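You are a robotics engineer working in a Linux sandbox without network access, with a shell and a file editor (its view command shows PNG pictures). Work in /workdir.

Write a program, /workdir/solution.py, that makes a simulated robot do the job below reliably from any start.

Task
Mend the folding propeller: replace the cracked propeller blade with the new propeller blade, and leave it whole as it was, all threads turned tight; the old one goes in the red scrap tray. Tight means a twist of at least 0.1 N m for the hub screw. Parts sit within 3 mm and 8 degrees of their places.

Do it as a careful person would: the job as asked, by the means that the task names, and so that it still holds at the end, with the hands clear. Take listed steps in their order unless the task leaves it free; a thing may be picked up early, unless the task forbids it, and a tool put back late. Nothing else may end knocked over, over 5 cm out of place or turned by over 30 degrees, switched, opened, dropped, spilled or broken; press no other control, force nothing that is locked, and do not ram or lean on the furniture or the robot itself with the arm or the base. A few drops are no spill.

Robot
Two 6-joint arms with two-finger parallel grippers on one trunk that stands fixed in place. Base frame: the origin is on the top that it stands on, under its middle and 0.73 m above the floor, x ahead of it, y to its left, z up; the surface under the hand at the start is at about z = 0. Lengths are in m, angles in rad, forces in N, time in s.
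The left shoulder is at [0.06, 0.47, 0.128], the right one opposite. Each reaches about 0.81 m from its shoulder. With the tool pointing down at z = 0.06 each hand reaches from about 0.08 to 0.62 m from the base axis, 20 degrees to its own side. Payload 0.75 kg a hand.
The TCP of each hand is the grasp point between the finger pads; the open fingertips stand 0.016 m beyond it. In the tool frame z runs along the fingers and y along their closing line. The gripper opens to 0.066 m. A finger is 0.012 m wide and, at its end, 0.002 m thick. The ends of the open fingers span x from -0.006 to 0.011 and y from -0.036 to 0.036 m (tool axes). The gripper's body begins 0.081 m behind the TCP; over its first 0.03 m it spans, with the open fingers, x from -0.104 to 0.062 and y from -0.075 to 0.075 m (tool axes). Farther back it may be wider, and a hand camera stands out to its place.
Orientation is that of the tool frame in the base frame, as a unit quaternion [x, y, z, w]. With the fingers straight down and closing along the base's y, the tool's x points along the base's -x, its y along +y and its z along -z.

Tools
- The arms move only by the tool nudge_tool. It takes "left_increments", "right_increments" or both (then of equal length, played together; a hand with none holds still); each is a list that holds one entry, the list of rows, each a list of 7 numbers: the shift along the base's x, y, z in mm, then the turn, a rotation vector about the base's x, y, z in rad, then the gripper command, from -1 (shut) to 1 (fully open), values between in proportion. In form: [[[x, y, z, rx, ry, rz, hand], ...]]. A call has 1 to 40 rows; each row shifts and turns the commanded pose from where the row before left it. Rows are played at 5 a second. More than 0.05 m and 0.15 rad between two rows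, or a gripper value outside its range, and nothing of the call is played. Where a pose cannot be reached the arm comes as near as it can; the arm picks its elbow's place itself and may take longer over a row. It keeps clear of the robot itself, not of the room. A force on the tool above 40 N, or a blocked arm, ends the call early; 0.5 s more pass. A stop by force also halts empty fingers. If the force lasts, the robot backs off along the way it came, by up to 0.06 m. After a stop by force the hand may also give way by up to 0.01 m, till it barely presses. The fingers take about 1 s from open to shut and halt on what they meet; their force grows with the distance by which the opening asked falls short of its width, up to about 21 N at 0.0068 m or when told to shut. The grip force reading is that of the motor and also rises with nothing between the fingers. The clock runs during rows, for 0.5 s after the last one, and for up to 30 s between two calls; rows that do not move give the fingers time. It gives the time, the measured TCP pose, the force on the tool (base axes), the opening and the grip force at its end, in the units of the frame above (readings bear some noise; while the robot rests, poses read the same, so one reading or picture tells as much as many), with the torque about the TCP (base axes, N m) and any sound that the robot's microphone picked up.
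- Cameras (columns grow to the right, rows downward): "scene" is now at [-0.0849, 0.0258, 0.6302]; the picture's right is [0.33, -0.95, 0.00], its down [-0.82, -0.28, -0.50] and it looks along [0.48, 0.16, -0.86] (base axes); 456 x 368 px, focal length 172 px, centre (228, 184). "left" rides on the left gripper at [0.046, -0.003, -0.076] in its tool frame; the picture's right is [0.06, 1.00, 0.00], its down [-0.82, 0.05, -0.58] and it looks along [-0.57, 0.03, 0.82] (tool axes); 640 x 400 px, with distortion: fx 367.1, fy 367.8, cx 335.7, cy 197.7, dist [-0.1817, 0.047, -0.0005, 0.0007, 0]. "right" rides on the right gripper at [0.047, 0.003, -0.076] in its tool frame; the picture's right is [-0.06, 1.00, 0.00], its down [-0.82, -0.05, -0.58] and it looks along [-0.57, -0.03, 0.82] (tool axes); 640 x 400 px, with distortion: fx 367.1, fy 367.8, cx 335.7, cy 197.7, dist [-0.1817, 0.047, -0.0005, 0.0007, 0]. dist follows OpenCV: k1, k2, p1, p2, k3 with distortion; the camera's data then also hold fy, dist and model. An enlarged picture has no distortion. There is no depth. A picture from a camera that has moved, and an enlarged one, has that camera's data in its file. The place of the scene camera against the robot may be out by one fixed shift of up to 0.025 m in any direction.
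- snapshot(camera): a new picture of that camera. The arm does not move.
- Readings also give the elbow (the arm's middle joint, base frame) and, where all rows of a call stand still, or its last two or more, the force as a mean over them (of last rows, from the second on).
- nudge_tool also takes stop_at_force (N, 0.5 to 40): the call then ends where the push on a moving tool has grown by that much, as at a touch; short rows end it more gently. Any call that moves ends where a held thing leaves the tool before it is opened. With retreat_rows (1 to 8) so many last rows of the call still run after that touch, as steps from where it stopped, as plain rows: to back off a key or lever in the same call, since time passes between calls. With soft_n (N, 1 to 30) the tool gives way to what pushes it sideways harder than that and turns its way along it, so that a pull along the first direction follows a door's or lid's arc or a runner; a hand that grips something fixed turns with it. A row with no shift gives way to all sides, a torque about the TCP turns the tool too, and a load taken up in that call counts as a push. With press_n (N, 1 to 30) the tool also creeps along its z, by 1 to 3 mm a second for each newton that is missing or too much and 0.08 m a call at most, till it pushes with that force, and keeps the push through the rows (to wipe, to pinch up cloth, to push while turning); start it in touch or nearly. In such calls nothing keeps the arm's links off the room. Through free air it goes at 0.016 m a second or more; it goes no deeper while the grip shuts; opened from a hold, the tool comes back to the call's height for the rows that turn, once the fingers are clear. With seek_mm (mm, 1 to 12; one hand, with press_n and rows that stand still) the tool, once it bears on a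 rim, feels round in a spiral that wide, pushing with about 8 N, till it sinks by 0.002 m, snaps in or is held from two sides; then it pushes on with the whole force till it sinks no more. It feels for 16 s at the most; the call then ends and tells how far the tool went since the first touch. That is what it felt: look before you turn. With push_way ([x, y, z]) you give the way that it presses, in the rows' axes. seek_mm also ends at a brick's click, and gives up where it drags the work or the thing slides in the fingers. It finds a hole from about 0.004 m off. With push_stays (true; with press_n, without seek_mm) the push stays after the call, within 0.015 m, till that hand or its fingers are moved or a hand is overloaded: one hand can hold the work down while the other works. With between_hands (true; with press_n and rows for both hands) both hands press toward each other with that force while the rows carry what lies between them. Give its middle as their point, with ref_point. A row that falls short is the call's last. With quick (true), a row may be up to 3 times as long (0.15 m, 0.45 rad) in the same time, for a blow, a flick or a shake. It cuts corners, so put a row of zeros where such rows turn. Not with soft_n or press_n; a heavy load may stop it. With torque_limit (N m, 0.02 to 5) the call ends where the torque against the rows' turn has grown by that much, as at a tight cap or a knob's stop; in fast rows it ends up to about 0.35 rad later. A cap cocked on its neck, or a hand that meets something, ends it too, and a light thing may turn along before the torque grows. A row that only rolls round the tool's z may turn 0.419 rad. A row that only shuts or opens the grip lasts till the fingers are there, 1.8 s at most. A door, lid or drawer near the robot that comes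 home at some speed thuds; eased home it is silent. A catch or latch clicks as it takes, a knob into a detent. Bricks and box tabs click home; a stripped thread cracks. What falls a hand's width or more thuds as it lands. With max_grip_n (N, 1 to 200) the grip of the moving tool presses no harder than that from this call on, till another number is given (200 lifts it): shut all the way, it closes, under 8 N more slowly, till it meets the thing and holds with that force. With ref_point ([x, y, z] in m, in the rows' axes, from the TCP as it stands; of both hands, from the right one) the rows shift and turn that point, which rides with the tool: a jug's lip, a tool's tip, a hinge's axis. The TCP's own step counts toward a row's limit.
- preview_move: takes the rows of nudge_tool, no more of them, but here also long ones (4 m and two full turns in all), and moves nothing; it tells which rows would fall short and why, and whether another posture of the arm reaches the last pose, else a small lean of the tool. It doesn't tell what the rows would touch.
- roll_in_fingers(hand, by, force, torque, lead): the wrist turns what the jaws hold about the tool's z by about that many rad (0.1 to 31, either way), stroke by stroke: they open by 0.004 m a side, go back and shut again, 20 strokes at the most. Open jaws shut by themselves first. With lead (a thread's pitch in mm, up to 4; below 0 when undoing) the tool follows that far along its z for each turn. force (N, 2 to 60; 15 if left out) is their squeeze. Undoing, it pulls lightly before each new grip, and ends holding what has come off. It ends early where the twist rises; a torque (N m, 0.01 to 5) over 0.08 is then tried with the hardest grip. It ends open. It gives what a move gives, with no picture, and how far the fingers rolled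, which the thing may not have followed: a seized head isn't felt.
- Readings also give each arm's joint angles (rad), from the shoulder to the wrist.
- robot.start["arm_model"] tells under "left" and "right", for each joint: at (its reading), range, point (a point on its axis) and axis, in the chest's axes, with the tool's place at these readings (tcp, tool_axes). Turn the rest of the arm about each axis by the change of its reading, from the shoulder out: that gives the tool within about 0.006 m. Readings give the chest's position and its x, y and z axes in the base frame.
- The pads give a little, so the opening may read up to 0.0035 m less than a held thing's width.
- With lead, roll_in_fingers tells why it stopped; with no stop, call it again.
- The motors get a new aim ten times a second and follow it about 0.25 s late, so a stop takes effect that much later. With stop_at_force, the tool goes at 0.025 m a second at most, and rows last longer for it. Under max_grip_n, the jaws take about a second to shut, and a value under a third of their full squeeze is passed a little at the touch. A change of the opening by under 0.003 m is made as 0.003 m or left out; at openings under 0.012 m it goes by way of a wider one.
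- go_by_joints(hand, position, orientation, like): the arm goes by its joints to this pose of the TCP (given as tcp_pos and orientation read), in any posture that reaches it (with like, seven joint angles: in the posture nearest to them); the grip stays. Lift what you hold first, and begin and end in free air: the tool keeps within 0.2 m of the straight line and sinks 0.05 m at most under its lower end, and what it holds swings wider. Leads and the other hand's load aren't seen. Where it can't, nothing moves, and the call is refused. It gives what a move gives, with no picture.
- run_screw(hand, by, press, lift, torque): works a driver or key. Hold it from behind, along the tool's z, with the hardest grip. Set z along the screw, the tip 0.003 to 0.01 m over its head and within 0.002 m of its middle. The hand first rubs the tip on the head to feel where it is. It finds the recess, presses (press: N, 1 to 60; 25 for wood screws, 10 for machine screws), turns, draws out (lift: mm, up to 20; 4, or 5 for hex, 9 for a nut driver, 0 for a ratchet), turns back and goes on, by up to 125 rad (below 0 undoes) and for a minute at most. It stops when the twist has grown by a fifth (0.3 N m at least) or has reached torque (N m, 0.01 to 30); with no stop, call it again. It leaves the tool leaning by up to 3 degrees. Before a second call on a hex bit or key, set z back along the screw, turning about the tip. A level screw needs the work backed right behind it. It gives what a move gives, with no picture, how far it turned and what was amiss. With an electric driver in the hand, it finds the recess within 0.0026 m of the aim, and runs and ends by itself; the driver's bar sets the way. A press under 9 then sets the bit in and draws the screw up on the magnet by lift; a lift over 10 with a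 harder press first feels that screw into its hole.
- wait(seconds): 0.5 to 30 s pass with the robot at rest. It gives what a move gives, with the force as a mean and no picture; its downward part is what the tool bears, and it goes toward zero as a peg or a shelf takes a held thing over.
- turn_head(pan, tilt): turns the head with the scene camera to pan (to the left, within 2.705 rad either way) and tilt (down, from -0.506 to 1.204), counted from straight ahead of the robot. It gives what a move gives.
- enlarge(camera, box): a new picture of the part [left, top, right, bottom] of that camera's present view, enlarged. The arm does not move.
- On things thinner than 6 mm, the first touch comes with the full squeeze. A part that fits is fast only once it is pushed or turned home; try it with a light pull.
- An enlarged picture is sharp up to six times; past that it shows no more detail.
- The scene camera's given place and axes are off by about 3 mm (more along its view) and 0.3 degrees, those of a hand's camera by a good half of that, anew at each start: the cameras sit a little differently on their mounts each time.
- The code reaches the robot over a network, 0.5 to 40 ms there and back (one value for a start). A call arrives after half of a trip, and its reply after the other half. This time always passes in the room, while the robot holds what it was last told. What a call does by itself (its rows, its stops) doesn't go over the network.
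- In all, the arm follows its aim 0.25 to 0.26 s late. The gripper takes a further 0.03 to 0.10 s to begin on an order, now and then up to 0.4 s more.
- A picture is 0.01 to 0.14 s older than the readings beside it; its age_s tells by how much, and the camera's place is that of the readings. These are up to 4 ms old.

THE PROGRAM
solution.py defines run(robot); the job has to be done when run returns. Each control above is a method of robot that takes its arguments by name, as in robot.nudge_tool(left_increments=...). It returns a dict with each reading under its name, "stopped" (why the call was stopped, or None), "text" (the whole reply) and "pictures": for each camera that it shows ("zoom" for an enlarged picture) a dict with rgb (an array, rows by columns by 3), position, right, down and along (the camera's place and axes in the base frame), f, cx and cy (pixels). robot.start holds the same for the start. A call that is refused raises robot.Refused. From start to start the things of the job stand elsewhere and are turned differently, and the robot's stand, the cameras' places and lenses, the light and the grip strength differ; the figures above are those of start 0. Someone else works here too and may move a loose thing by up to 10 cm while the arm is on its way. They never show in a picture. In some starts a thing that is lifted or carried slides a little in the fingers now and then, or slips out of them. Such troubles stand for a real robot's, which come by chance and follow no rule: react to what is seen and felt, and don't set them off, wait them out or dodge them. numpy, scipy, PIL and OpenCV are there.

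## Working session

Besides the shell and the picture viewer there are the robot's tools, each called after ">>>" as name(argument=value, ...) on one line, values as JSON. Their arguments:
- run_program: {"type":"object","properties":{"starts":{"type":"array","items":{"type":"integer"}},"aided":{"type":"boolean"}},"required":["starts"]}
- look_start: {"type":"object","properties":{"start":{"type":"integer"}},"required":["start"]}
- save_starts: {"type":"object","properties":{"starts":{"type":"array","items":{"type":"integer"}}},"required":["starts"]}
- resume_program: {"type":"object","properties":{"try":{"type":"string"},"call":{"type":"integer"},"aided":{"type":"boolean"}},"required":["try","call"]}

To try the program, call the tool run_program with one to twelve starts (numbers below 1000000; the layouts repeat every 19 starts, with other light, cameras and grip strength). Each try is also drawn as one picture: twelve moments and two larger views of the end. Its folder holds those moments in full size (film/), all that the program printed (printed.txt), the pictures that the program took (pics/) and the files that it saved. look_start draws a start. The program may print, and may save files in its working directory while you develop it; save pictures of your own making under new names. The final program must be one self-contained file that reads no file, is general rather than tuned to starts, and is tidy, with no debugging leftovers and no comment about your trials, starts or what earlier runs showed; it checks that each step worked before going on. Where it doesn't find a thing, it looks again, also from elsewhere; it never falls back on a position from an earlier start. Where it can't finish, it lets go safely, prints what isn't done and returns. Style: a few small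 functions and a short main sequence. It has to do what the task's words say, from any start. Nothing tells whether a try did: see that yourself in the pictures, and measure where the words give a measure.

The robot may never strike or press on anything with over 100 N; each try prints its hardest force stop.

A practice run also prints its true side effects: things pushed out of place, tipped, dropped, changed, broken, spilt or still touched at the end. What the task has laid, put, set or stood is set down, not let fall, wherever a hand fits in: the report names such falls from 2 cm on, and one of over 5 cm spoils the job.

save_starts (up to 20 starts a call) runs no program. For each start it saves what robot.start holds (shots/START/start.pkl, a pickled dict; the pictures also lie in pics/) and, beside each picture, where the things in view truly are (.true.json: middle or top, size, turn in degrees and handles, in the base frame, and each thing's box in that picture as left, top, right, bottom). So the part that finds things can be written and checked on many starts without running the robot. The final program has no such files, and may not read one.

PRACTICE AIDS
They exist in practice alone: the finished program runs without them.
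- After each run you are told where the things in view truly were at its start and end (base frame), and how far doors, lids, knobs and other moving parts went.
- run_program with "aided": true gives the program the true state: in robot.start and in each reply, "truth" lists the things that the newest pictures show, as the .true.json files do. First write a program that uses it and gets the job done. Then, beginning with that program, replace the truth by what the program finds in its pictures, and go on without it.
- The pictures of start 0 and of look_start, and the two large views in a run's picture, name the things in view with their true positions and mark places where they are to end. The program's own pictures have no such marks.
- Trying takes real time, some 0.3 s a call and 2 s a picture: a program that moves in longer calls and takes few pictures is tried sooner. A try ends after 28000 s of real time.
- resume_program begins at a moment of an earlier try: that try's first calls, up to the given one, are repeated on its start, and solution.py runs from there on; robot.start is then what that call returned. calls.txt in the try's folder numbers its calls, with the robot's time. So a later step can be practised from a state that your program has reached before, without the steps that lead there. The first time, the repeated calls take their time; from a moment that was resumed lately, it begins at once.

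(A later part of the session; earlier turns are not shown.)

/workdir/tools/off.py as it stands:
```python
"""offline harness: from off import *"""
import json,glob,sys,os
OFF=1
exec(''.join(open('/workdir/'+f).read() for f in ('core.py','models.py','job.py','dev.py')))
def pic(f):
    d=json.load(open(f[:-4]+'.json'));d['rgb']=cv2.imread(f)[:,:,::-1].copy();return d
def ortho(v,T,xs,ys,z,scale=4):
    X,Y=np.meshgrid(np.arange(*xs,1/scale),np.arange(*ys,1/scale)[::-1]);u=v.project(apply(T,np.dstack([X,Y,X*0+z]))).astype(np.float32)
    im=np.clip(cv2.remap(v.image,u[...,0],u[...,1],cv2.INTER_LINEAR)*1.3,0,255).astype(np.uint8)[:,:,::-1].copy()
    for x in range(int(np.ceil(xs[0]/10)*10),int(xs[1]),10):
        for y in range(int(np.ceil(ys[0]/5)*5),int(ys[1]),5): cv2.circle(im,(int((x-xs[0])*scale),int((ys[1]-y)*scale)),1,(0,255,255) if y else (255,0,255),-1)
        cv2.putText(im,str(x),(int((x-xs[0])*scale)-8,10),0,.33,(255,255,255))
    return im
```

```bash
cd /workdir && sed -n 1,330p job.py
```

```text
# ---------------------------------------------------------------- the bench

SAFE_Z = 155
PARKED = dict(left=down(300, 330, 220, -.5), right=down(300, -330, 220, .5))
TABLE_MIDDLE = np.array([250, -30, 0])
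Grip = namedtuple('Grip', 'pose width')


def blade_grip(x, width, yaw=0, pitch=0):
    height = 3 if x == 0 else -.5
    return Grip(down(x, 0, height + 6 * abs(np.sin(pitch)), yaw, pitch) @ pose((0, 0, -16)), width)


BLADE_GRIPS = [blade_grip(x, width, flip + skew, pitch)
               for x, width, skews in ((0, 24, (0, .35, -.35)), (23, 21, [0]), (135, 22, [0]))
               for pitch in (0, .25, -.25, .45, -.45) for skew in skews for flip in (0, np.pi)]
CAP_GRIP, PLATE_GRIP, RING_GRIP = Grip(down(0, 0, 33), 28), Grip(down(1.5, 0, 22), 15), BLADE_GRIPS[0]


class Bench:
    """The robot's parts and the things of the job.  screws maps each screw's x on the plate to the turns it is out."""

    def __init__(self, robot):
        self.robot, self.belief = robot, Belief()
        self.arms = self.left, self.right = [Arm(robot, self.belief, side) for side in ('left', 'right')]
        self.head = Head(robot, self.belief)
        self.jig = Body(self.belief, 'propeller jig', BASE + moved(CAP_SEAT, CAP), JIG_MARKS)
        self.tray = Body(self.belief, 'scrap tray', TRAY, TRAY_MARKS)
        self.cap = Body(self.belief, 'spinner cap', CAP, CAP_MARKS, CAP_SEAT, CAP_GRIP)
        self.plate = Body(self.belief, 'hub plate', PLATE, PLATE_MARKS, PLATE_SEAT, PLATE_GRIP)
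        self.new = Body(self.belief, 'new blade', BLADE, BLADE_MARKS + [(TIP, 'orange')], BLADE_SEAT)
        self.old = Body(self.belief, 'cracked blade', BLADE, BLADE_MARKS + [(TIP, 'pale')], BLADE_SEAT)
        self.screws = {-18: 0., 18: 0.}

    def holder(self, thing):
        return thing.parent if thing.parent in self.arms and thing.parent.gap > 4 else None


def overhead(T):
    return above(T, max(SAFE_Z - T[2, 3], 0))


def rise(arm):
    if arm.pose[2, 3] < SAFE_Z - 15:
        arm.go(overhead(arm.pose))
    if arm.lost:
        arm.sync()


def travel(arm, T):
    """Takes the hand over everything on the bench to above a pose."""
    rise(arm)
    arm.swing(overhead(T))


def park(*arms):
    for arm in arms:
        if norm(minus(arm.pose, PARKED[arm.side])[:3]) > 40:
            travel(arm, PARKED[arm.side])


# ---------------------------------------------------------------- finding things

def calibrate_fingers(arm):
    """Finds where the camera sits relative to the fingertips."""
    fingers = Body(arm.belief, 'fingers', [(finger(arm.gap, side, 50), 'dark') for side in (-1, 1)])
    fingers.put(pose(), np.zeros(6), arm)
    return fit(arm.look(apply(arm.pose, (2, 0, 14)), 105, past_fingers=False), fingers)


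def outlines_of(bench, thing):
    """The edges by which a thing is known where it is now."""
    if thing is bench.plate:
        outs = [out if thing.parent is bench.jig else 0 if thing.parent else 7 for out in bench.screws.values()]
        return PLATE + [moved(pose((x, 0, 4 + np.clip(out, 0, 7))), SCREW)[0] for x, out in zip(bench.screws, outs)]
    return LOOSE_BLADE if thing.outlines is BLADE and not thing.parent else thing.outlines


def agreement(view, thing):
    """How well the worst group of a thing's colour marks matches a picture, as far as they show."""
    shares = [1]
    for points, colour in thing.marks:
        u = view.project(apply(thing.pose, points))
        u = u[view.shows(u)]
        if len(u) > 2:
            shares.append(map_coordinates(view.colours[colour], [u[:, 1], u[:, 0]], order=1).mean())
    print('  agree', thing.name, np.round(shares[1:], 2))  #D
    return min(shares)


def sight(bench, arm, thing, point=None, width=None, least=.25):
    view = arm.look(point, width)
    return fit(view, thing, outlines_of(bench, thing), least) and (bool(thing.parent) or agreement(view, thing) > .5)


def overview(bench):
    """The table as the head sees it, without the jig once that has been found."""
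    park(*bench.arms)
    jig = [apply(bench.jig.pose, JIG_TOP)] if bench.jig.local[:3, 3].any() else []
    return bench.head.look(TABLE_MIDDLE, 900).without(jig)


def views_round(bench, point):
    """Pictures of the table near a point: by the head, then by each hand from several sides."""
    yield overview(bench)
    for arm in bench.arms[::-1]:
        for yaw in (0, .9, -.9):
            T = flat(*point[:2], 0, yaw) @ down(-110, 0, 200)
            if arm.plan(T) is not None:
                travel(arm, T)
                yield arm.look()
        park(arm)
    yield overview(bench)


def locate(bench, thing, view, centre, radius):
    """Searches a picture for a thing that lies on the table; tells whether it is there."""
    round_part = dict(yaws=[yaw_of(thing.pose)]) if thing in (bench.cap, bench.plate) else {}
    place, score = find(view, thing.marks, centre, radius, **round_part)
    print('locate', thing.name, '%.2f' % score, pr(minus(place, np.eye(4)))); save(view, name='locate', pts=apply(place, np.vstack([p for p, _ in thing.marks])))  #D
    if score > .7:
        thing.put(place, lying(10, .06))
        fit(bench.head.look(place[:3, 3], 400), thing, PLATE if thing is bench.plate else outlines_of(bench, thing), .25)
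    return score > .7


def on_seat(bench, part):
    """Whether a part that was last over its seat sits on it."""
    seat = bench.jig.pose @ part.seat
    if norm((part.pose - seat)[:2, 3]) > 20:
        return False
    part.put(part.seat, (1, 1, 2, .02, .02, .06), bench.jig)
    travel(bench.right, seat @ (part.grip or RING_GRIP).pose)
    return fit(bench.right.look(*(() if part.outlines is BLADE else (seat[:3, 3], 110))), part, least=.4)


def search(bench, thing, centre=None, radius=170):
    """Finds a thing on its seat or on the table, by default near where it last was."""
    centre = thing.pose[:3, 3] if centre is None else centre
    if thing.parent and on_seat(bench, thing):
        return
    if not any(locate(bench, thing, view, centre, radius) for view in views_round(bench, centre)):
        raise Failure(f'the {thing.name} was not found')


def head_likeness(view, centres):
    """How much each point is like the middle of a screw's top, whose face ends in two circular edges."""
    level = view.circles(centres, (2.7, 4.1, 3, 4.4), 64)
    across, middle = level[:, 2:] - level[:, :2], level[:, 2:] + level[:, :2]
    along = .45 * (np.roll(middle, 1, 2) - np.roll(middle, -1, 2))
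    return (across ** 2 / (across ** 2 + along ** 2 + .04 ** 2)).mean((1, 2))


def orient_plate(bench):
    """Finds by its screws how the plate is turned."""
    plate, arm = bench.plate, bench.right
    travel(arm, down(*plate.pose[:2, 3], SAFE_Z, yaw_of(plate.pose)) @ pose((30, 0, 0)))
    view = arm.look(apply(plate.pose, (0, 0, 8)), 80)
    fit(view, plate, least=.2)
    likeness = head_likeness(view, apply(plate.pose, lathe([(r, 14.5) for r in np.arange(16.5, 19.6, .3)], n=360)))
    likeness = maximum_filter1d(likeness.reshape(-1, 360).max(0), 7, mode='wrap').reshape(2, 180).min(0)
    turn = wrap(2 * np.radians(likeness.argmax())) / 2
    print('orient %.0f %.2f' % (np.degrees(turn), likeness.max()))  #D
    if likeness.max() < .35:
        raise Failure('the screws are no longer in the hub plate')
    if not can_take(bench, arm, (plate.pose @ flat(0, 0, 0, turn))[None], PLATE_GRIP):
        turn += np.pi
    plate.put(plate.local @ flat(0, 0, 0, turn), (1, 1, .5, .003, .003, .05), plate.parent)


def crack_contrast(bench, blade):
    """How much thin bright lines stand out on a blade."""
    view = bench.head.look(apply(blade, (90, 0, 0)), 200)
    ridges = cv2.morphologyEx(view.channels['light'], cv2.MORPH_TOPHAT, np.ones((9, 9)))
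    u = view.project(apply(blade, grid(np.r_[60:125], np.r_[-8:9], [4])))
    return np.percentile(map_coordinates(ridges, [u[:, 1], u[:, 0]], order=1), 96)


def survey(bench, jig):
    """Finds the jig, with the cracked blade on its -y side, and the loose things; measures the arms against the jig."""
    for arm in bench.arms:
        calibrate_fingers(arm)
    for thing in (jig, bench.tray, bench.new):
        search(bench, thing, TABLE_MIDDLE, 370)
    cracks = [crack_contrast(bench, jig.pose @ flat(0, 0, 0, turn) @ BLADE_SEAT) for turn in (0, np.pi)]
    print('cracks', np.round(cracks, 2))  #D
    if cracks[1] > cracks[0]:
        jig.put(jig.pose @ flat(0, 0, 0, np.pi), lying(15, .02))
    hub = jig.pose[:2, 3]
    for arm, places in ((bench.left, [(230, 130), (300, 170)]), (bench.right, hub - [(90, 110), (45, 0), (30, 60)])):
        for place in places:
            travel(arm, down(*place, 165, np.arctan2(*(hub - place)[::-1])))
            fit(arm.look(), jig, least=.25)
        park(arm)
    bench.cap.put(CAP_SEAT, np.zeros(6), jig)
    bench.plate.put(PLATE_SEAT, (.1, .1, .1, 0, 0, .01), jig)
    bench.old.put(BLADE_SEAT, (.4, .4, .2, .003, .003, .015), jig)


# ---------------------------------------------------------------- choosing places and grips

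def clearance(bench, cell=4):
    """A function that tells how far points of the table now are from anything that is not bare mat."""
    xs, ys = np.arange(-100, 600, cell), np.arange(-520, 520, cell)
    bare = cv2.medianBlur((overview(bench).chart('mat', xs, ys, 0) > .55).astype(np.uint8), 3)
    room = cv2.distanceTransform(np.pad(bare, 1), cv2.DIST_L2, 5)[1:-1, 1:-1] * cell
    return lambda p: map_coordinates(room, [(p[..., 0] - xs[0]) / cell, (p[..., 1] - ys[0]) / cell], order=1)


def hand_hits(T, points):
    x, y, z = apply(inv(T), points).T
    body = (z < -75) & (x > -110) & (x < 70) & (np.abs(y) < 82)
    camera = (z < -55) & (x > 15) & (x < 75) & (np.abs(y) < 30)
    fingers = (z < 16) & (np.abs(x - 3) < 17 - .3 * z) & (np.abs(y) < 32 - .4 * z)
    return np.any(body | camera | fingers)


def workable(bench, arm, places, grip, margin=1.):
    """Those places of a thing at which the arm can come down with this grip."""
    jig_top = apply(bench.jig.pose, JIG_TOP)
    for place in places[arm.may_reach(places @ grip.pose)]:
        T = place @ grip.pose
        clear = place[2, 3] > 50 or not hand_hits(T, jig_top)
        if clear and arm.plan(T, margin) is not None and arm.plan(overhead(T), .5) is not None:
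            yield place


def can_take(bench, arm, places, grip, margin=1.):
    return next(workable(bench, arm, places, grip, margin), None) is not None


def parking_spots(bench, part):
    """Bare places for a round part, the best first: in easy reach of the right arm, out of the way of the blades."""
    room, spots = clearance(bench), grid(np.arange(100, 560, 10), np.arange(-480, -130, 10), [0])
    reach = norm(spots[:, :2] - bench.right.pivots[0, :2], axis=1)
    merit = (np.minimum(room(spots), 60) - .04 * np.abs(reach - 380)) * (reach > 280)
    for other, distance in ((bench.jig, 150), (bench.cap, 100)):
        merit[norm(spots - other.pose[:3, 3] * [1, 1, 0], axis=1) < distance] = 0
    yaw = yaw_of(bench.jig.pose @ part.seat)
    return np.reshape([flat(*spots[i], yaw) for i in np.argsort(-merit) if merit[i] > 30], (-1, 4, 4))


def relay_spots(bench):
    """Bare places for a blade, the best first, where the right arm may take it by the ring."""
    room, yaws = clearance(bench), np.radians(np.arange(-180, 180, 15))
    spots = np.array([flat(x, y, 0, yaw) for x in range(140, 340, 8) for y in range(-140, 100, 12) for yaw in yaws])
    spots = spots[bench.right.may_reach(spots @ RING_GRIP.pose)]
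    axis = np.stack([spots[:, :3, 3] + x * spots[:, :3, 0] for x in range(0, 169, 21)])
    margin = (room(axis) - np.c_[[22, 14, 16, 16, 16, 16, 14, 10, 4]]).min(0)
    merit = np.minimum(margin, 25) - .15 * norm(axis[0] - (235, 0, 0), axis=1)
    return spots[[i for i in np.argsort(-merit) if margin[i] > 8]]


def tray_spots(bench):
    return np.array([bench.tray.pose @ flat(0, 0, 4, turn) @ pose((-78, 0, 0)) for turn in (0, np.pi)])


def ways_to_take(bench, thing, margin):
    """The arms and grips by which a thing can be had."""
    if bench.holder(thing):
        return [(thing.parent, thing.grip)]
    grips = [thing.grip] if thing.outlines is not BLADE else [RING_GRIP] if thing.parent else BLADE_GRIPS
    return ((arm, grip) for grip in grips for arm in bench.arms if can_take(bench, arm, thing.pose[None], grip, margin))


def hand_over_spots(bench, onward):
    """Relay spots from which one of these arms and grips can take a blade on."""
    spots = relay_spots(bench)
    for margin in (2, 1):
        for arm, grip in onward:
            found = list(islice(workable(bench, arm, spots, grip, margin), 150))
            if found:
                yield np.array(found)


# ---------------------------------------------------------------- taking, putting down, fitting

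def check_hold(bench, thing):
    if not bench.holder(thing):
        raise Mishap(f'the {thing.name} has left the fingers')


def take(bench, arm, thing, grip, lift=25):
    """Goes down to a thing while watching it, grips it and lifts it."""
    if bench.holder(thing):
        return
    hand = lambda height=0: above(thing.pose @ grip.pose, height)
    park(*(other for other in bench.arms if other is not arm))
    arm.opening = FULL_OPEN
    travel(arm, hand())
    for height, width in ((None, None), (55, None), (22, 95)):
        if height:
            arm.opening = grip.width + (12 if width else 30)
            arm.go(hand(height))
        if not thing.parent:
            bench.belief.fade(thing.slot, 1, np.multiply(lying(3, .03), [1, 1, 0, 0, 0, 1]))
        if not sight(bench, arm, thing, apply(hand(), (0, 0, 12)) if width else None, width):
            raise Mishap(f'the {thing.name} is not where it was')
    arm.go(hand(6), 8)
    arm.trim(hand(5), 1.5, tries=2)
    arm.press(hand())
    if abs(arm.pose[2, 3] - hand()[2, 3]) > 1.2:
        arm.trim(hand(), 1, tries=1)
    show(arm, 'at', hand())  #D
    if not -4 < arm.jaws(0) - grip.width < 2:
        show(arm, 'missed', hand())  #D
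        arm.jaws(grip.width + 12)
        raise Mishap(f'the fingers missed the {thing.name}')
    show(arm, 'shut', hand())  #D
    home, local = (thing.local, lying(1, .02), thing.parent), inv(arm.pose) @ thing.pose
    local[1, 3] -= apply(local @ grip.pose, (0, 0, 0))[1]
    thing.put(local, (1, .4, 1, .01, .02, .03), arm)
    thing.grip, top = grip, above(arm.pose, lift)
    arm.go(top, 4)
    show(arm, 'up', top)  #D
    check_hold(bench, thing)
    if arm.pose[2, 3] < top[2, 3] - lift / 2:
        arm.press(arm.pose)
        arm.jaws(grip.width + 12)
        thing.put(*home)
        raise Mishap(f'the {thing.name} does not come free')


def examine(bench, thing):
    """Measures how a thing sits in the fingers; it may have slid."""
    check_hold(bench, thing)
    arm = thing.parent
    thing.put(thing.local, (2, .4, 2, .008, .04, .04), arm)
```

```bash
cd /workdir && sed -n 331,647p job.py; cat dev.py; cat lg mk fin
```

```text
    views = [(None, None)] * (thing.outlines is BLADE) + [(apply(arm.pose, (0, 0, 12)), 95)]
    for point, width in views:
        sight(bench, arm, thing, point, width)
    print('in hand', thing.name, pr(minus(inv(thing.local), thing.grip.pose)), 'gap %.1f' % arm.gap, st(thing.name[-5:]))  #D


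def check_tray(bench, blade):
    """Makes sure that the tray is still under a held blade; gives how it has shifted."""
    tray, before = bench.tray, bench.tray.pose
    view = blade.parent.look().without(hull for hull, _ in placed(blade, BLADE))
    tray.put(before, lying(4, .03))
    if not fit(view, tray, least=.2) or agreement(view, tray) < .7:
        raise Mishap('the scrap tray is not where it was')
    return tray.pose @ inv(before)


def set_down(bench, thing, place):
    """Carries a held thing to a place on a level surface and lets go of it there."""
    arm, hand = thing.parent, lambda height: above(place, height) @ inv(thing.local)
    travel(arm, hand(0))
    if place[2, 3] > 2:
        place = check_tray(bench, thing) @ place
    arm.go(hand(30))
    examine(bench, thing)
    arm.go(hand(12), 8)
    arm.trim(hand(9), 2.5, tries=2)
    arm.press(hand(-1.5), 3)
    show(arm, 'set', hand(0))  #D
    check_hold(bench, thing)
    if thing.pose[2, 3] > place[2, 3] + 8:
        raise Mishap(f'the place for the {thing.name} is not free')
    arm.jaws(thing.grip.width + 9)
    thing.put(flat(*thing.pose[:2, 3], place[2, 3], yaw_of(thing.pose)), lying(3, .04))
    arm.go(above(arm.pose, 25), 6)
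    rise(arm)


def carry(bench, thing, places, lift=25):
    """Takes a thing to the first of these places that an arm can; tells whether there is one."""
    for margin in (2, 1):
        for arm, grip in ways_to_take(bench, thing, margin):
            for place in workable(bench, arm, places, grip, margin):
                print('carry', thing.name, arm.side, pr(minus(grip.pose, down(0, 0, 0))), 'to', pr(minus(place, np.eye(4))))  #D
                take(bench, arm, thing, grip, lift)
                set_down(bench, thing, place)
                return True
    return False


def watch_hub(bench, part):
    """Measures a held part and the hub under it in one picture, and a blade's tip against its fork."""
    arm, jig = bench.right, bench.jig
    if part is bench.new:
        tip = arm.look(apply(part.pose, (135, 0, 0)), 110)
        fit(tip, part, BLADE[2:], .2)
        fit(tip.without([apply(part.pose, BLADE[2][0])]), jig, FORK, .2)
    view = arm.look(apply(jig.pose, (0, 0, 70)), 95)
    fit(view, part, BLADE[:2] if part is bench.new else outlines_of(bench, part), .2)
    fit(view.without(hull for hull, _ in placed(part, part.outlines)), jig, BARE_HUB, .2)


def mount(bench, part, entry, push):
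    """Lowers a held part over its peg, which it meets so many mm above its seat, and pushes it home."""
    arm, seat = bench.right, lambda: bench.jig.pose @ part.seat
    hand, height = lambda up: above(seat(), up) @ inv(part.local), lambda: (part.pose - seat())[2, 3]
    tell = lambda tag: print(tag, pr(minus(part.pose, seat())), arm.reply['right_wrist_force'], st(part.name[-5:], True)[-2:])  #D
    travel(arm, hand(entry + 20))
    arm.go(hand(entry + 20))
    for attempt in range(12):
        if attempt % 3 == 0:
            examine(bench, part)
            watch_hub(bench, part)
        arm.go(hand(entry + 5), 5)
        check_hold(bench, part)
        part.put(part.local, (.3, .1, .3, .003, .015, .005), arm)
        watch_hub(bench, part)
        aside = .35 * np.sqrt(attempt) * np.array([-np.sin(2.4 * attempt - 2.4), -np.cos(2.4 * attempt - 2.4)])
        arm.trim(flat(*aside) @ hand(entry + 3), .9, part.local[:3, 3])
        arm.press(above(arm.pose, entry - 7 - height()))
        arm.wiggle()
        tell('in')  #D
        if height() < entry - 4.5:
            arm.press(above(arm.pose, -push - height()), 3)
            tell('seated')  #D
            if height() < 3:
                break
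        arm.go(above(arm.pose, entry + 5 - height()), 5)
    else:
        raise Mishap(f'the {part.name} does not go onto the hub')
    arm.press(arm.pose)
    arm.jaws(part.grip.width + 10)
    part.put(part.seat, (.4, .4, .3, .003, .003, .03), bench.jig)
    arm.go(above(arm.pose, 30), 5)
    if not sight(bench, arm, part, apply(part.pose, (0, 0, 8)), 100):
        raise Mishap(f'the {part.name} does not sit on the hub')
    tell('left')  #D


# ---------------------------------------------------------------- the screws

SWEEP, SCREW_GAP, THREAD = .55, 18, 6.


def screw_grip(bench, x, height):
    """The tool's pose at the middle of a stroke, with the fingertips so high above the plate."""
    return bench.plate.pose @ down(x, 0, 19.2 + height, np.pi * (x > 0)) @ pose((1.5, 0, 0))


def stroke_ends(bench, x, way):
    """The tool's roll at the start and the end of a stroke: the boss and the wrist's range limit it."""
    arm = bench.right
    room = arm.limits[5] + [.06, -.06] - arm.plan(screw_grip(bench, x, 0), -1)[5]
    return np.clip([-SWEEP, SWEEP], *room)[::way]


def reach_screw(bench, x, way):
    """Brings the open fingers down round a screw's head."""
    arm = bench.right
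    hand = lambda extra, roll=0: screw_grip(bench, x, max(bench.screws[x] - 2, .5) + extra) @ pose(turn=(0, 0, roll))
    arm.jaws(SCREW_GAP)
    travel(arm, hand(0))
    fit(arm.look(), bench.jig, BASE + moved(PLATE_SEAT, PLATE), .25)
    for extra in (24, 11):
        arm.go(hand(extra))
        sight(bench, arm, bench.plate, apply(bench.plate.pose, (0, 0, 10)), 75)
    arm.go(hand(1), 4)
    arm.trim(hand(1))
    arm.go(hand(1, stroke_ends(bench, x, way)[0]))


def watch_screw(bench, x):
    """Roughly how far a screw's head stands above the plate, and the angle of its cross."""
    plate = bench.plate
    view = bench.right.look(apply(plate.pose, (.7 * x, 0, 8)), 60)
    LOUD[0] = 0  #D
    fit(view, plate, least=.2)
    LOUD[0] = 1  #D
    centres = grid([x], np.arange(-1.5, 1.6, .1), np.arange(6, 16.5, .15))
    likeness = head_likeness(view, apply(plate.pose, centres))
    best = centres[likeness.argmax()]
    notches, face = view.circles(apply(plate.pose, best), (3.1, 3.7), 120)[0]
    wave = np.tanh(np.abs(notches - face) / .25) @ np.exp(4j * np.arange(120) * np.pi / 60)
    dump(bench, view, x, best, wave); TRUE[0] += ' L%.2f' % likeness.max()  #D
    return best[2] - 8, np.angle(wave) / 4


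def strokes(bench, x, way):
    """Rolls a screw's head between the fingers, clockwise if the way is 1; yields the share that it followed.

    Near its seat the fingertips rest on the plate, so that they take the head's whole side.
    """
    arm, share = bench.right, 1
    reach_screw(bench, x, way)
    _, angle = watch_screw(bench, x)
    for _ in range(100):
        out, (first, last) = bench.screws[x], stroke_ends(bench, x, way)
        deep = out < .15 + .3 * (way > 0) or share < .4 and out < 2
        start = screw_grip(bench, x, -2 if deep else max(out - 2, .7)) @ pose(turn=(0, 0, first))
        if norm(minus(start, arm.pose) * [1, 1, .7, 20, 20, 20]) > 1:
            arm.play(arm.line(start, 25), free=not deep)
        sweep, before = last - first, angle
        was = minus(arm.pose, start)  #D
        if arm.roll((0, 0), (sweep, 0), (0, 0), (0, SCREW_GAP), (-sweep, SCREW_GAP), (0, SCREW_GAP), rate=.4):
            reach_screw(bench, x, way)
        height, angle = watch_screw(bench, x)
        turned = (way * (before - angle) + np.pi / 4 - abs(sweep) / 2) % (np.pi / 2) - np.pi / 4 + abs(sweep) / 2
        out -= way * turned / (2 * np.pi)
        bench.screws[x] = out + np.clip(np.clip(out, height - 1.5, height + 1.5) - out, -.2, .2)
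        share = turned / abs(sweep)
        print('  s', x, way, 'out %.2f h %.1f sh %.2f' % (bench.screws[x], height, share), 'D' * int(deep), was[:3].round(1), minus(arm.pose, start)[:3].round(1), TRUE[0])  #D
        yield share
    raise Failure('a hub screw does not turn as it should')


def undo(bench, x):
    """Runs a screw out of its thread; it stays standing in the plate."""
    bench.screws[x] = min(bench.screws[x], THREAD - .7)
    for _ in strokes(bench, x, -1):
        if bench.screws[x] > THREAD + .35:
            break


def tighten(bench, x):
    """Runs a screw in until its head is down on the plate and the fingers slip round it."""
    stalls = 0
    for share in strokes(bench, x, 1):
        stalls = stalls + 1 if share < .4 and bench.screws[x] < 1.6 else 0
        if stalls >= 2 + 3 * max(round(bench.screws[x], 1), 0):
            break


# ---------------------------------------------------------------- the steps

def put_aside(bench, part, lift=45):
    places = relay_spots(bench) if part.outlines is BLADE else parking_spots(bench, part)
    if not carry(bench, part, places, lift):
        raise Failure(f'there is no room in reach for the {part.name}')


def remove_cap(bench, cap):
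    if cap.parent:
        put_aside(bench, cap)


def remove_plate(bench, plate):
    if plate.parent is bench.jig:
        for x in bench.screws:
            undo(bench, x)
    if plate.parent:
        put_aside(bench, plate, 40)


def in_tray(bench):
    place, score = find(bench.head.look(bench.tray.pose[:3, 3], 320), SCRAP_MARKS, bench.tray.pose[:3, 3], 110)
    print('in tray %.2f' % score, pr(minus(place, np.eye(4))))  #D
    return score > .8 and norm(apply(inv(bench.tray.pose) @ place, (78, 0, 0))) < 35


def scrap(bench, blade):
    """Puts a blade in the tray, by way of the table where no arm can do it alone."""
    search(bench, bench.tray)
    if not in_tray(bench) and not carry(bench, blade, tray_spots(bench)):
        onward = [(arm, grip) for grip in BLADE_GRIPS for arm in bench.arms if can_take(bench, arm, tray_spots(bench), grip)]
        if not any(carry(bench, blade, spots) for spots in hand_over_spots(bench, onward)):
            raise Failure(f'the {blade.name} cannot be handed over')
        if not carry(bench, blade, tray_spots(bench)):
            raise Mishap(f'the {blade.name} is out of reach')
    park(*bench.arms)
    if not in_tray(bench):
        raise Mishap(f'the {blade.name} is not in the tray')


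def fit_blade(bench, blade):
    """Sets a blade on its pin, by way of the table where the right arm cannot take it by its ring."""
    if not any(arm is bench.right and grip is RING_GRIP for arm, grip in ways_to_take(bench, blade, 1)):
        if not any(carry(bench, blade, spots) for spots in hand_over_spots(bench, [(bench.right, RING_GRIP)])):
            raise Failure(f'the {blade.name} cannot be handed over')
    take(bench, bench.right, blade, RING_GRIP)
    mount(bench, blade, 9.7, 2)


def fit_plate(bench, plate):
    take(bench, bench.right, plate, PLATE_GRIP, 40)
    bench.screws = dict.fromkeys(bench.screws, THREAD)
    mount(bench, plate, 27, 2)


def tighten_screws(bench, _):
    for x in bench.screws:
        tighten(bench, x)


def fit_cap(bench, cap):
    take(bench, bench.right, cap, CAP_GRIP, 45)
    bench.right.heard = ''
    mount(bench, cap, 24, 14)
    if 'snap' not in bench.right.heard:
        raise Mishap('the spinner cap did not snap on')


def recover(bench, thing):
    """Takes the hands out of the way and finds the thing again, unless it is still held."""
    if thing.parent in bench.arms and not bench.holder(thing):
        thing.put(inv(bench.jig.pose) @ thing.pose, np.zeros(6), bench.jig)
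    park(*bench.arms)
    if not bench.holder(thing) and not (thing is bench.old and in_tray(bench)):
        search(bench, thing)
        if thing is bench.plate and min(bench.screws.values()) > THREAD - .1:
            orient_plate(bench)


def persist(bench, step, thing, tries=6):
    for attempt in range(tries):
        try:
            if attempt:
                recover(bench, thing)
            return step(bench, thing)
        except Mishap as mishap:
            print(f'Trying again: {mishap}')
            report(bench)  #D
    raise Failure('it went wrong too often')


def let_go(bench):
    """Puts down whatever is still held and takes the hands clear."""
    try:
        for thing in (bench.cap, bench.plate, bench.old, bench.new):
            if bench.holder(thing):
                put_aside(bench, thing)
        park(*bench.arms)
    except (Failure, bench.robot.Refused) as failure:
        print(f'The hands could not be cleared: {failure}')


STEPS = [('find the parts', survey, 'jig'),
         ('take the spinner cap off', remove_cap, 'cap'),
         ('undo the screws and take the hub plate off', remove_plate, 'plate'),
         ('put the cracked blade in the scrap tray', scrap, 'old'),
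         ('set the new blade on its pin', fit_blade, 'new'),
         ('put the hub plate back', fit_plate, 'plate'),
         ('turn the screws tight', tighten_screws, 'plate'),
         ('push the spinner cap on', fit_cap, 'cap')]


def run(robot):
    robot = Spy(robot)  #D
    bench, todo = Bench(robot), list(STEPS)
    try:
        while todo:
            _, step, part = todo[0]
            stage(bench, step.__name__)  #D
            persist(bench, step, getattr(bench, part))
            todo.pop(0)
    except (Failure, robot.Refused) as failure:
        print(f'Stopped, as {failure}. Not done: ' + '; '.join(name for name, _, _ in todo))
    let_go(bench)
    stage(bench, 'end')  #D

import pickle, sys
np.set_printoptions(precision=3,suppress=True,linewidth=170)
NS=[0];LOUD=[1]
def pr(d): return str(np.round(np.r_[d[:3],np.degrees(d[3:])],1))
def save(v,outlines=(),name='o',pts=None):
    im=np.clip(v.image,0,255).astype(np.uint8).copy();im[v.clear==0]=im[v.clear==0]//2+np.uint8([60,0,60])
    for V,ch in outlines:
        for u in v.outline(V)[1]: cv2.circle(im,tuple(int(a*16) for a in u),8,(255,255,0),-1,cv2.LINE_AA,4)
    if pts is not None:
        for u in v.project(np.atleast_2d(pts)): cv2.circle(im,tuple(int(a*16) for a in u),24,(255,0,255),-1,cv2.LINE_AA,4)
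    NS[0]+=1;cv2.imwrite('v%03d_%s.png'%(NS[0],name.replace(' ','_')),im[:,:,::-1])
_fit=fit
def fit(view,body,outlines=None,least=.4):
    A=inv(view.eye.pose)@body.pose;B=body.pose;ok=_fit(view,body,outlines,least);ol=placed(body,outlines or body.outlines);n=m=0;px=max(.6,.25*view.focal[0]/norm(ol[0][0].mean(0)-view.eye.pose[:3,3]))
    for h,c in ol:
        _,u,nn=view.outline(h);o,g=view.edges(c,u,nn,2+px);n+=len(u);m+=int((g&(abs(o)<.4+px)).sum())
    if LOUD[0]:
        save(view,ol,body.name);print('  fit%d'%NS[0],body.name,ok,m,n,'rel',pr(minus(inv(view.eye.pose)@body.pose,A)),'at',pr(minus(body.pose,np.eye(4))))
    return ok
def show(a,tag='',T=None):
    r=a.reply;print(tag,a.side[0],'t%.0f'%r['time_s'],pr(minus(a.pose,down(0,0,0) if T is None else T)),'F',np.array(r[a.side+'_wrist_force']),'gap %.1f'%a.gap,(r['stopped'] or '')[:90],r.get('heard') or '')
def truths(robot,cam='scene'): return robot.snapshot(camera=cam).get('truth',[])
def truth(robot,*names,cam='scene'):
    for t in truths(robot,cam):
        if any(n in t['name'] for n in names): print('   T',t['name'],t.get('centre'),'yaw',t['yaw'],'tilt',t.get('tilt'),t.get('foot_top_z'))
class _P(pickle.Pickler):
    def persistent_id(s,o):
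        if hasattr(o,'Refused') and not isinstance(o,type): return 'robot'
        if isinstance(o,type) and o.__name__ in globals() and globals()[o.__name__] is o and o.__module__ not in sys.modules: return o.__name__
        if isinstance(o,type) and o.__name__ in ('Belief','Body','View','Head','Arm','Bench','Grip'): return o.__name__
def keep(obj,name='state'): _P(open(name+'.pkl','wb')).dump(obj)
def restore(robot,f):
    u=pickle.Unpickler(open('/workdir/runs/'+f,'rb'))
    class U(pickle.Unpickler):
        def persistent_load(s,k): return robot if k=='robot' else globals()[k]
    return U(open('/workdir/runs/'+f,'rb')).load()
_take=Arm.take
def _t(s,r):
    if r.get('stopped') or r.get('heard'): print('  !!',s.side,'t%.1f'%r['time_s'],(r.get('stopped') or '')[:110],r.get('heard') or '')
    return _take(s,r)
Arm.take=_t

import builtins
_log=open('log.txt','w') if __name__!='solution' and 'OFF' not in globals() else None
def print(*a,**k):
    builtins.print(*a,**k,file=_log or sys.stdout,flush=True)
    if _log and str(a[0]).startswith(('Trying','Stopped','The hands')): builtins.print(*a)

TR=[[]];TRUE=[''];RB=[None];ND=[0]
class Spy:
    def __init__(s,r): s.r=r;s.Refused=r.Refused;s.start=r.start;RB[0]=s
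    def __getattr__(s,k):
        f=getattr(s.r,k)
        def g(**a):
            r=f(**a)
            if k in('snapshot','enlarge'): TR[0]=r.get('truth',[])
            return r
        return g
def st(name='hub screw',snap=False,cam='right'):
    if snap and 'truth' in RB[0].start: RB[0].snapshot(camera=cam)
    return [(*np.round(np.array(a['centre'])*1e3).astype(int).tolist(),int(a['yaw']),a['tilt']) for a in TR[0] if name in a['name'] and 'centre' in a and not any(w in a['name'] for w in('lens','gimbal','block','driver'))]
def report(b):
    if 'truth' in RB[0].start:
        st(snap=True,cam='scene');print('  TRUTH',*[(n,st(n)) for n in('cracked','blade','hub plate','hub screw','spinner','red scrap')])
def stage(b,name):
    print('=====',name,b.robot.wait(seconds=.5)['time_s']);keep(b,name);report(b)
def again(robot,f,side='right',opening=None):
    b=restore(robot,f)
    for a in b.arms:
        a.take(robot.start);a.lost=True;a.aim=a.q+a.sag
    if opening is not None: getattr(b,side).opening=opening
    return b
class Eye:
    def __init__(s,T): s.pose=T
def dump(b,view,x,best,wave):
    p=apply(b.plate.pose,(x,0,0));t=[a for a in st() if abs(a[1]-p[1])<15]
    TRUE[0]='T z%d %d e%.0f'%(t[0][2]-73,t[0][3],(np.degrees(np.angle(wave)/4)-t[0][3]+45)%90-45) if t else ''
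    TRUE[0]+=' y%.1f w%.2f'%(best[1],abs(wave)/120)
    ND[0]+=1
    if ND[0]%6==1:
        v=dict(view.__dict__);v['eye']=view.eye.pose;v.pop('channels',0);v.pop('colours',0);v['image']=np.clip(v['image'],0,255).astype(np.uint8)
        pickle.dump(dict(view=v,plate=b.plate.pose,x=x,truth=t,best=best),open('d%03d.pkl'%ND[0],'wb'))
def resume(robot,folder,name):
    robot=Spy(robot);b=restore(robot,folder+'/'+name+'.pkl');relink(b);todo=STEPS[[s[1].__name__ for s in STEPS].index(name):]
    for _,step,part in todo:
        stage(b,step.__name__);persist(b,step,getattr(b,part))
    let_go(b);stage(b,'end')
def relink(b):
    b.new.outlines=b.old.outlines=BLADE;b.cap.grip=CAP_GRIP;b.plate.grip=PLATE_GRIP
    for t in (b.new,b.old):
        if t.grip: t.grip=[g for g in BLADE_GRIPS if np.allclose(g.pose,t.grip.pose)][0]
import traceback
_run=run
def run(robot):
    try: (globals().get('main') or _run)(robot)
    except Exception as e:
        print(traceback.format_exc());builtins.print('CRASH',repr(e)[:150])
#!/bin/bash
# lg RUN START [pattern]
grep -v '^  fit.*True' /workdir/runs/$1_start$2/log.txt | grep -E "${3:-.}" | tr -s ' ' | cut -c1-${W:-150}
#!/bin/bash
cd /workdir; touch job.py; cat core.py models.py job.py dev.py e.py > solution.py
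#!/bin/bash
cd /workdir; cat core.py models.py job.py | grep -v '  #D$' > solution.py
```

```bash
cd /workdir && W=190 ./lg 084 3 | grep -v '^ s ' | tail -50; ls runs/084_start3 | tail -30; echo; W=190 ./lg 084 9 | grep -v '^ s ' | tail -22; ls runs/084_start9 | tail; cat tools/plan.py
```

```text
===== survey 2.7
 TRUTH ('cracked', [(255, -146, 67, -90, 0)]) ('blade', [(255, 46, 67, 90, 0), (190, 233, 5, -125, 0), (255, -146, 67, -90, 0)]) ('hub plate', [(255, -50, 80, -90, 0)]) ('hub screw', []) ('s
locate propeller jig 1.00 [250. -58. 0. 0. 0. 0.5]
locate scrap tray 1.00 [350. 20. 0. 0. 0. 90.7]
locate new blade 0.98 [ 232. 288. 0. -0. -0. -123.9]
cracks [0.78 0.04]
===== remove_cap 39.3
 TRUTH ('cracked', [(255, -146, 67, -90, 0)]) ('blade', [(255, 46, 67, 90, 0), (190, 233, 5, -125, 0), (255, -146, 67, -90, 0)]) ('hub plate', [(255, -50, 80, -90, 0)]) ('hub screw', []) ('s
carry spinner cap right [ 0. 0. 33. 0. 0. 0.] to [ 400. -300. 0. 0. 0. -0.3]
at r t52 [ 0.2 0.2 0.2 -0.1 0.1 -0.2] F [2.3 6.1 0.9] gap 39.9 
shut r t52 [ 0.6 0.2 0.2 -0.1 -0. -0.2] F [3.1 9.1 1.1] gap 27.4 
 !! right t55.8 pop
up r t56 [-0.2 0.4 1. 0.2 0. 0.1] F [2.1 6.9 2. ] gap 27.4 pop
in hand spinner cap [-0.1 0.2 0.3 -0. -0.9 -0.4] gap 27.4 [(405, -297, 49, -90, 0)]
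set r t66 [ 0. 0.4 0.1 -0.2 -0. 0.1] F [0.8 0.4 2.9] gap 27.4 
===== remove_plate 71.2
 TRUTH ('cracked', [(255, -146, 67, -90, 0)]) ('blade', [(255, 46, 67, 90, 0), (190, 233, 5, -125, 0), (255, -146, 67, -90, 0)]) ('hub plate', [(255, -50, 80, -90, 0)]) ('hub screw', []) ('s
carry hub plate right [ 1.5 0. 22. 0. 0. 0. ] to [ 440. -450. 0. 0. 0. 89.7]
at r t545 [ 1.2 -0.2 -0.1 -0. 0. -0.1] F [ 0.3 1.5 -1.4] gap 27.0 
shut r t546 [ 1.2 -0.2 -0.1 -0. 0. -0.1] F [0.4 1.2 0. ] gap 13.7 
up r t549 [ 0.4 0.9 0.1 0.2 -0.1 0.1] F [2.4 7.2 0.3] gap 13.7 
in hand hub plate [ 0.3 -0. -0. 0. 0.8 -0.5] gap 13.7 [(447, -447, 37, -91, 0)]
set r t561 [ 0.1 -0.9 0.3 0.1 -0.1 -0. ] F [1.3 0.3 3.1] gap 13.7 
===== scrap 567.2
 TRUTH ('cracked', [(255, -146, 67, -90, 0)]) ('blade', [(255, 46, 67, 90, 0), (190, 233, 5, -125, 0), (255, -146, 67, -90, 0)]) ('hub plate', [(447, -447, 8, -91, 0)]) ('hub screw', [(447, 
locate scrap tray 1.00 [350.6 24.3 0. -0. -0. -91.8]
in tray 0.71 [293.2 -35.8 0. 0. 0. 92.7]
carry cracked blade right [-0. 0. 19. 0. 0. 0.] to [345.6 -51.8 4. -0. 0. 90.3]
at r t586 [-0.8 -1. -1. -0.3 0.3 -0. ] F [-0.5 -0.7 -1.5] gap 36.1 
shut r t587 [ 1.2 -1.1 -1. -0.1 0.2 -0.1] F [0.6 2.1 0.7] gap 23.2 
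up r t589 [-0.1 -0.2 -1.5 -0.2 0.1 0.1] F [ 1.7 5.1 -0.3] gap 23.2 
 agree scrap tray [0.82]
in hand cracked blade [ 0.6 -0.1 -0.6 -0.1 -0.3 0.8] gap 23.2 [(255, 46, 67, 90, 0), (190, 233, 5, -125, 0), (350, 29, 36, 88, 3)]
set r t607 [ 0.6 1.3 -0.6 0.3 -0.1 -0. ] F [ 6.6 10.1 1.9] gap 23.2 
in tray 1.00 [346.3 -61.9 0. 0. 0. 90.7]
===== fit_blade 616.6
 TRUTH ('cracked', [(349, 30, 9, 89, 0)]) ('blade', [(255, 46, 67, 90, 0), (190, 233, 5, -125, 0), (349, 30, 9, 89, 0)]) ('hub plate', [(447, -447, 8, -91, 0)]) ('hub screw', []) ('spinner',
Stopped, as the new blade cannot be handed over. Not done: set the new blade on its pin; put the hub plate back; turn the screws tight; push the spinner cap on
===== end 619.5
 TRUTH ('cracked', [(349, 30, 9, 89, 0)]) ('blade', [(255, 46, 67, 90, 0), (190, 233, 5, -125, 0), (349, 30, 9, 89, 0)]) ('hub plate', [(447, -447, 8, -91, 0)]) ('hub screw', []) ('spinner',
v006_scrap_tray.png
v007_locate.png
v008_new_blade.png
v009_propeller_jig.png
v010_propeller_jig.png
v011_propeller_jig.png
v012_propeller_jig.png
v013_propeller_jig.png
v014_spinner_cap.png
v015_spinner_cap.png
v016_spinner_cap.png
v017_spinner_cap.png
v018_propeller_jig.png
v019_hub_plate.png
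v020_hub_plate.png
v021_propeller_jig.png
v022_hub_plate.png
v023_hub_plate.png
v024_hub_plate.png
v025_hub_plate.png
v026_hub_plate.png
v027_hub_plate.png
v028_locate.png
v029_scrap_tray.png
v030_cracked_blade.png
v031_cracked_blade.png
v032_cracked_blade.png
v033_scrap_tray.png
v034_cracked_blade.png
v035_cracked_blade.png

carry spinner cap right [ 0. 0. 33. 0. 0. 0.] to [ 400. -300. 0. 0. 0. -0.2]
at r t53 [-0.5 -1.3 -0.7 -0.2 0.2 0.1] F [-2.3 -4.7 -2.8] gap 40.2 
shut r t54 [-0.1 0.5 -0.7 0.2 -0.1 0.2] F [1. 4. 0.1] gap 27.7 
 !! right t57.2 pop
up r t57 [ 1.6 -0.6 -0.8 -0.3 -0.1 -0.2] F [1.9 4.1 0.9] gap 27.7 pop
in hand spinner cap [ 0.1 0. -0.9 0.2 -0.8 0.1] gap 27.7 [(402, -302, 49, -90, 0)]
set r t67 [-1.1 -0.8 -1.5 -0.2 0.1 0. ] F [-5.8 -2.2 -2.3] gap 27.7 
===== remove_plate 72.4
 TRUTH ('cracked', [(255, -146, 67, -90, 0)]) ('blade', [(255, 46, 67, 90, 0), (164, 31, 5, -69, 0), (255, -146, 67, -90, 0)]) ('hub plate', [(255, -50, 80, -90, 0)]) ('hub screw', []) ('spi
carry hub plate right [ 1.5 0. 22. 0. 0. 0. ] to [ 440. -420. 0. 0. 0. 89.9]
at r t544 [ 0.2 0.6 0.6 0. -0. 0.1] F [2.1 6.1 0.4] gap 26.9 
shut r t545 [ 0.9 1.3 0.6 0.2 -0.2 0.1] F [ 4.5 10.3 1.6] gap 13.7 
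up r t548 [ 0.9 0.5 1. 0.1 -0.2 -0.1] F [ 1. 3.2 -0.2] gap 13.7 
in hand hub plate [ 1.2 0. 0.5 -0.2 0.5 -0.4] gap 13.7 [(441, -421, 39, -92, 0)]
set r t561 [-0.4 1. -1.2 0.1 0.1 0.1] F [ 0.5 1. -1.3] gap 13.7 
===== scrap 566.9
 TRUTH ('cracked', [(255, -146, 67, -90, 0)]) ('blade', [(255, 46, 67, 90, 0), (164, 31, 5, -69, 0), (255, -146, 67, -90, 0)]) ('hub plate', [(441, -419, 8, -92, 0)]) ('hub screw', [(441, -4
locate scrap tray 1.00 [366.4 167.2 0. 0. 0. 84.7]
in tray 0.68 [440.7 213.4 0. -0. -0. -95.8]
Stopped, as the cracked blade cannot be handed over. Not done: put the cracked blade in the scrap tray; set the new blade on its pin; put the hub plate back; turn the screws tight; push the 
===== end 571.6
 TRUTH ('cracked', [(255, -146, 67, -90, 0)]) ('blade', [(255, 46, 67, 90, 0), (164, 31, 5, -69, 0), (255, -146, 67, -90, 0)]) ('hub plate', [(441, -419, 8, -92, 0)]) ('hub screw', [(441, -4
v020_hub_plate.png
v021_propeller_jig.png
v022_hub_plate.png
v023_hub_plate.png
v024_hub_plate.png
v025_hub_plate.png
v026_hub_plate.png
v027_hub_plate.png
v028_locate.png
v029_scrap_tray.png
from off import *
import time,itertools
L=pickle.load(open('/workdir/layouts.pkl','rb'))
b=restore(None,'080_start10/cap_on.pkl');b.plate.seat,b.cap.seat,b.old.seat,b.new.seat=PLATE_SEAT,CAP_SEAT,BLADE_SEAT,BLADE_SEAT
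b.new.grip=b.old.grip=None;relink(b);b.screws={-18:0,18:0}
for a in (b.left,b.right): a.error[:]=0
def seg(p,c,yaw,l,w):
    d=p[...,:2]-np.array(c);c_,s_=np.cos(yaw),np.sin(yaw);u=d[...,0]*c_+d[...,1]*s_;v=-d[...,0]*s_+d[...,1]*c_
    return np.hypot(np.maximum(abs(u)-l/2,0),np.maximum(abs(v)-w/2,0))
import off;G=off.__dict__;P=print;out=[];G['print']=lambda *a:None
def tk(b,arm,t,g,lift=0): out.append('%s#%s'%(arm.side[0],[k for k,x in enumerate(BLADE_GRIPS) if x is g] or ''))
def sd(b,t,p): t.parent,t.local=None,p;out.append('(%d %d %d)'%(*p[:2,3],np.degrees(yaw_of(p))))
G.update(take=tk,set_down=sd,search=lambda *a:0,park=lambda *a:0,mount=lambda *a:0,in_tray=lambda b:b.old.pose[2,3]==4)
for s,l in enumerate(L):
    t0=time.time();hub=np.array(l.get('hub',(.255,-.05)))*1e3;f=lambda n:(np.array(l[n][:2])*1e3,np.radians(l[n][2]))
    b.jig.local=flat(*hub);b.tray.parent=None;b.tray.local=flat(*f('tray')[0],0,f('tray')[1]);out.clear()
    b.new.parent=None;b.new.local=flat(*f('new')[0],0,f('new')[1])@pose((-78,0,0))
    for t in (b.old,b.cap,b.plate): t.parent,t.local=b.jig,t.seat
    G['clearance']=lambda b:(lambda p:np.min([seg(p,hub,0,64,372),seg(p,*f('drv'),204,34),seg(p,*f('tray'),230,75),seg(p,(0,0),0,80,80),seg(p,*f('new'),180,33)],0))
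    sw=[(int(np.degrees(np.ptp(stroke_ends(b,x,1)))),b.right.plan(overhead(screw_grip(b,x,0)),.3) is not None) for x in b.screws]
    put_aside(b,b.cap);put_aside(b,b.plate);scrap(b,b.old);out.append('|');fit_blade(b,b.new)
    P(s,hub,sw,*out,'%.1fs'%(time.time()-t0))
```

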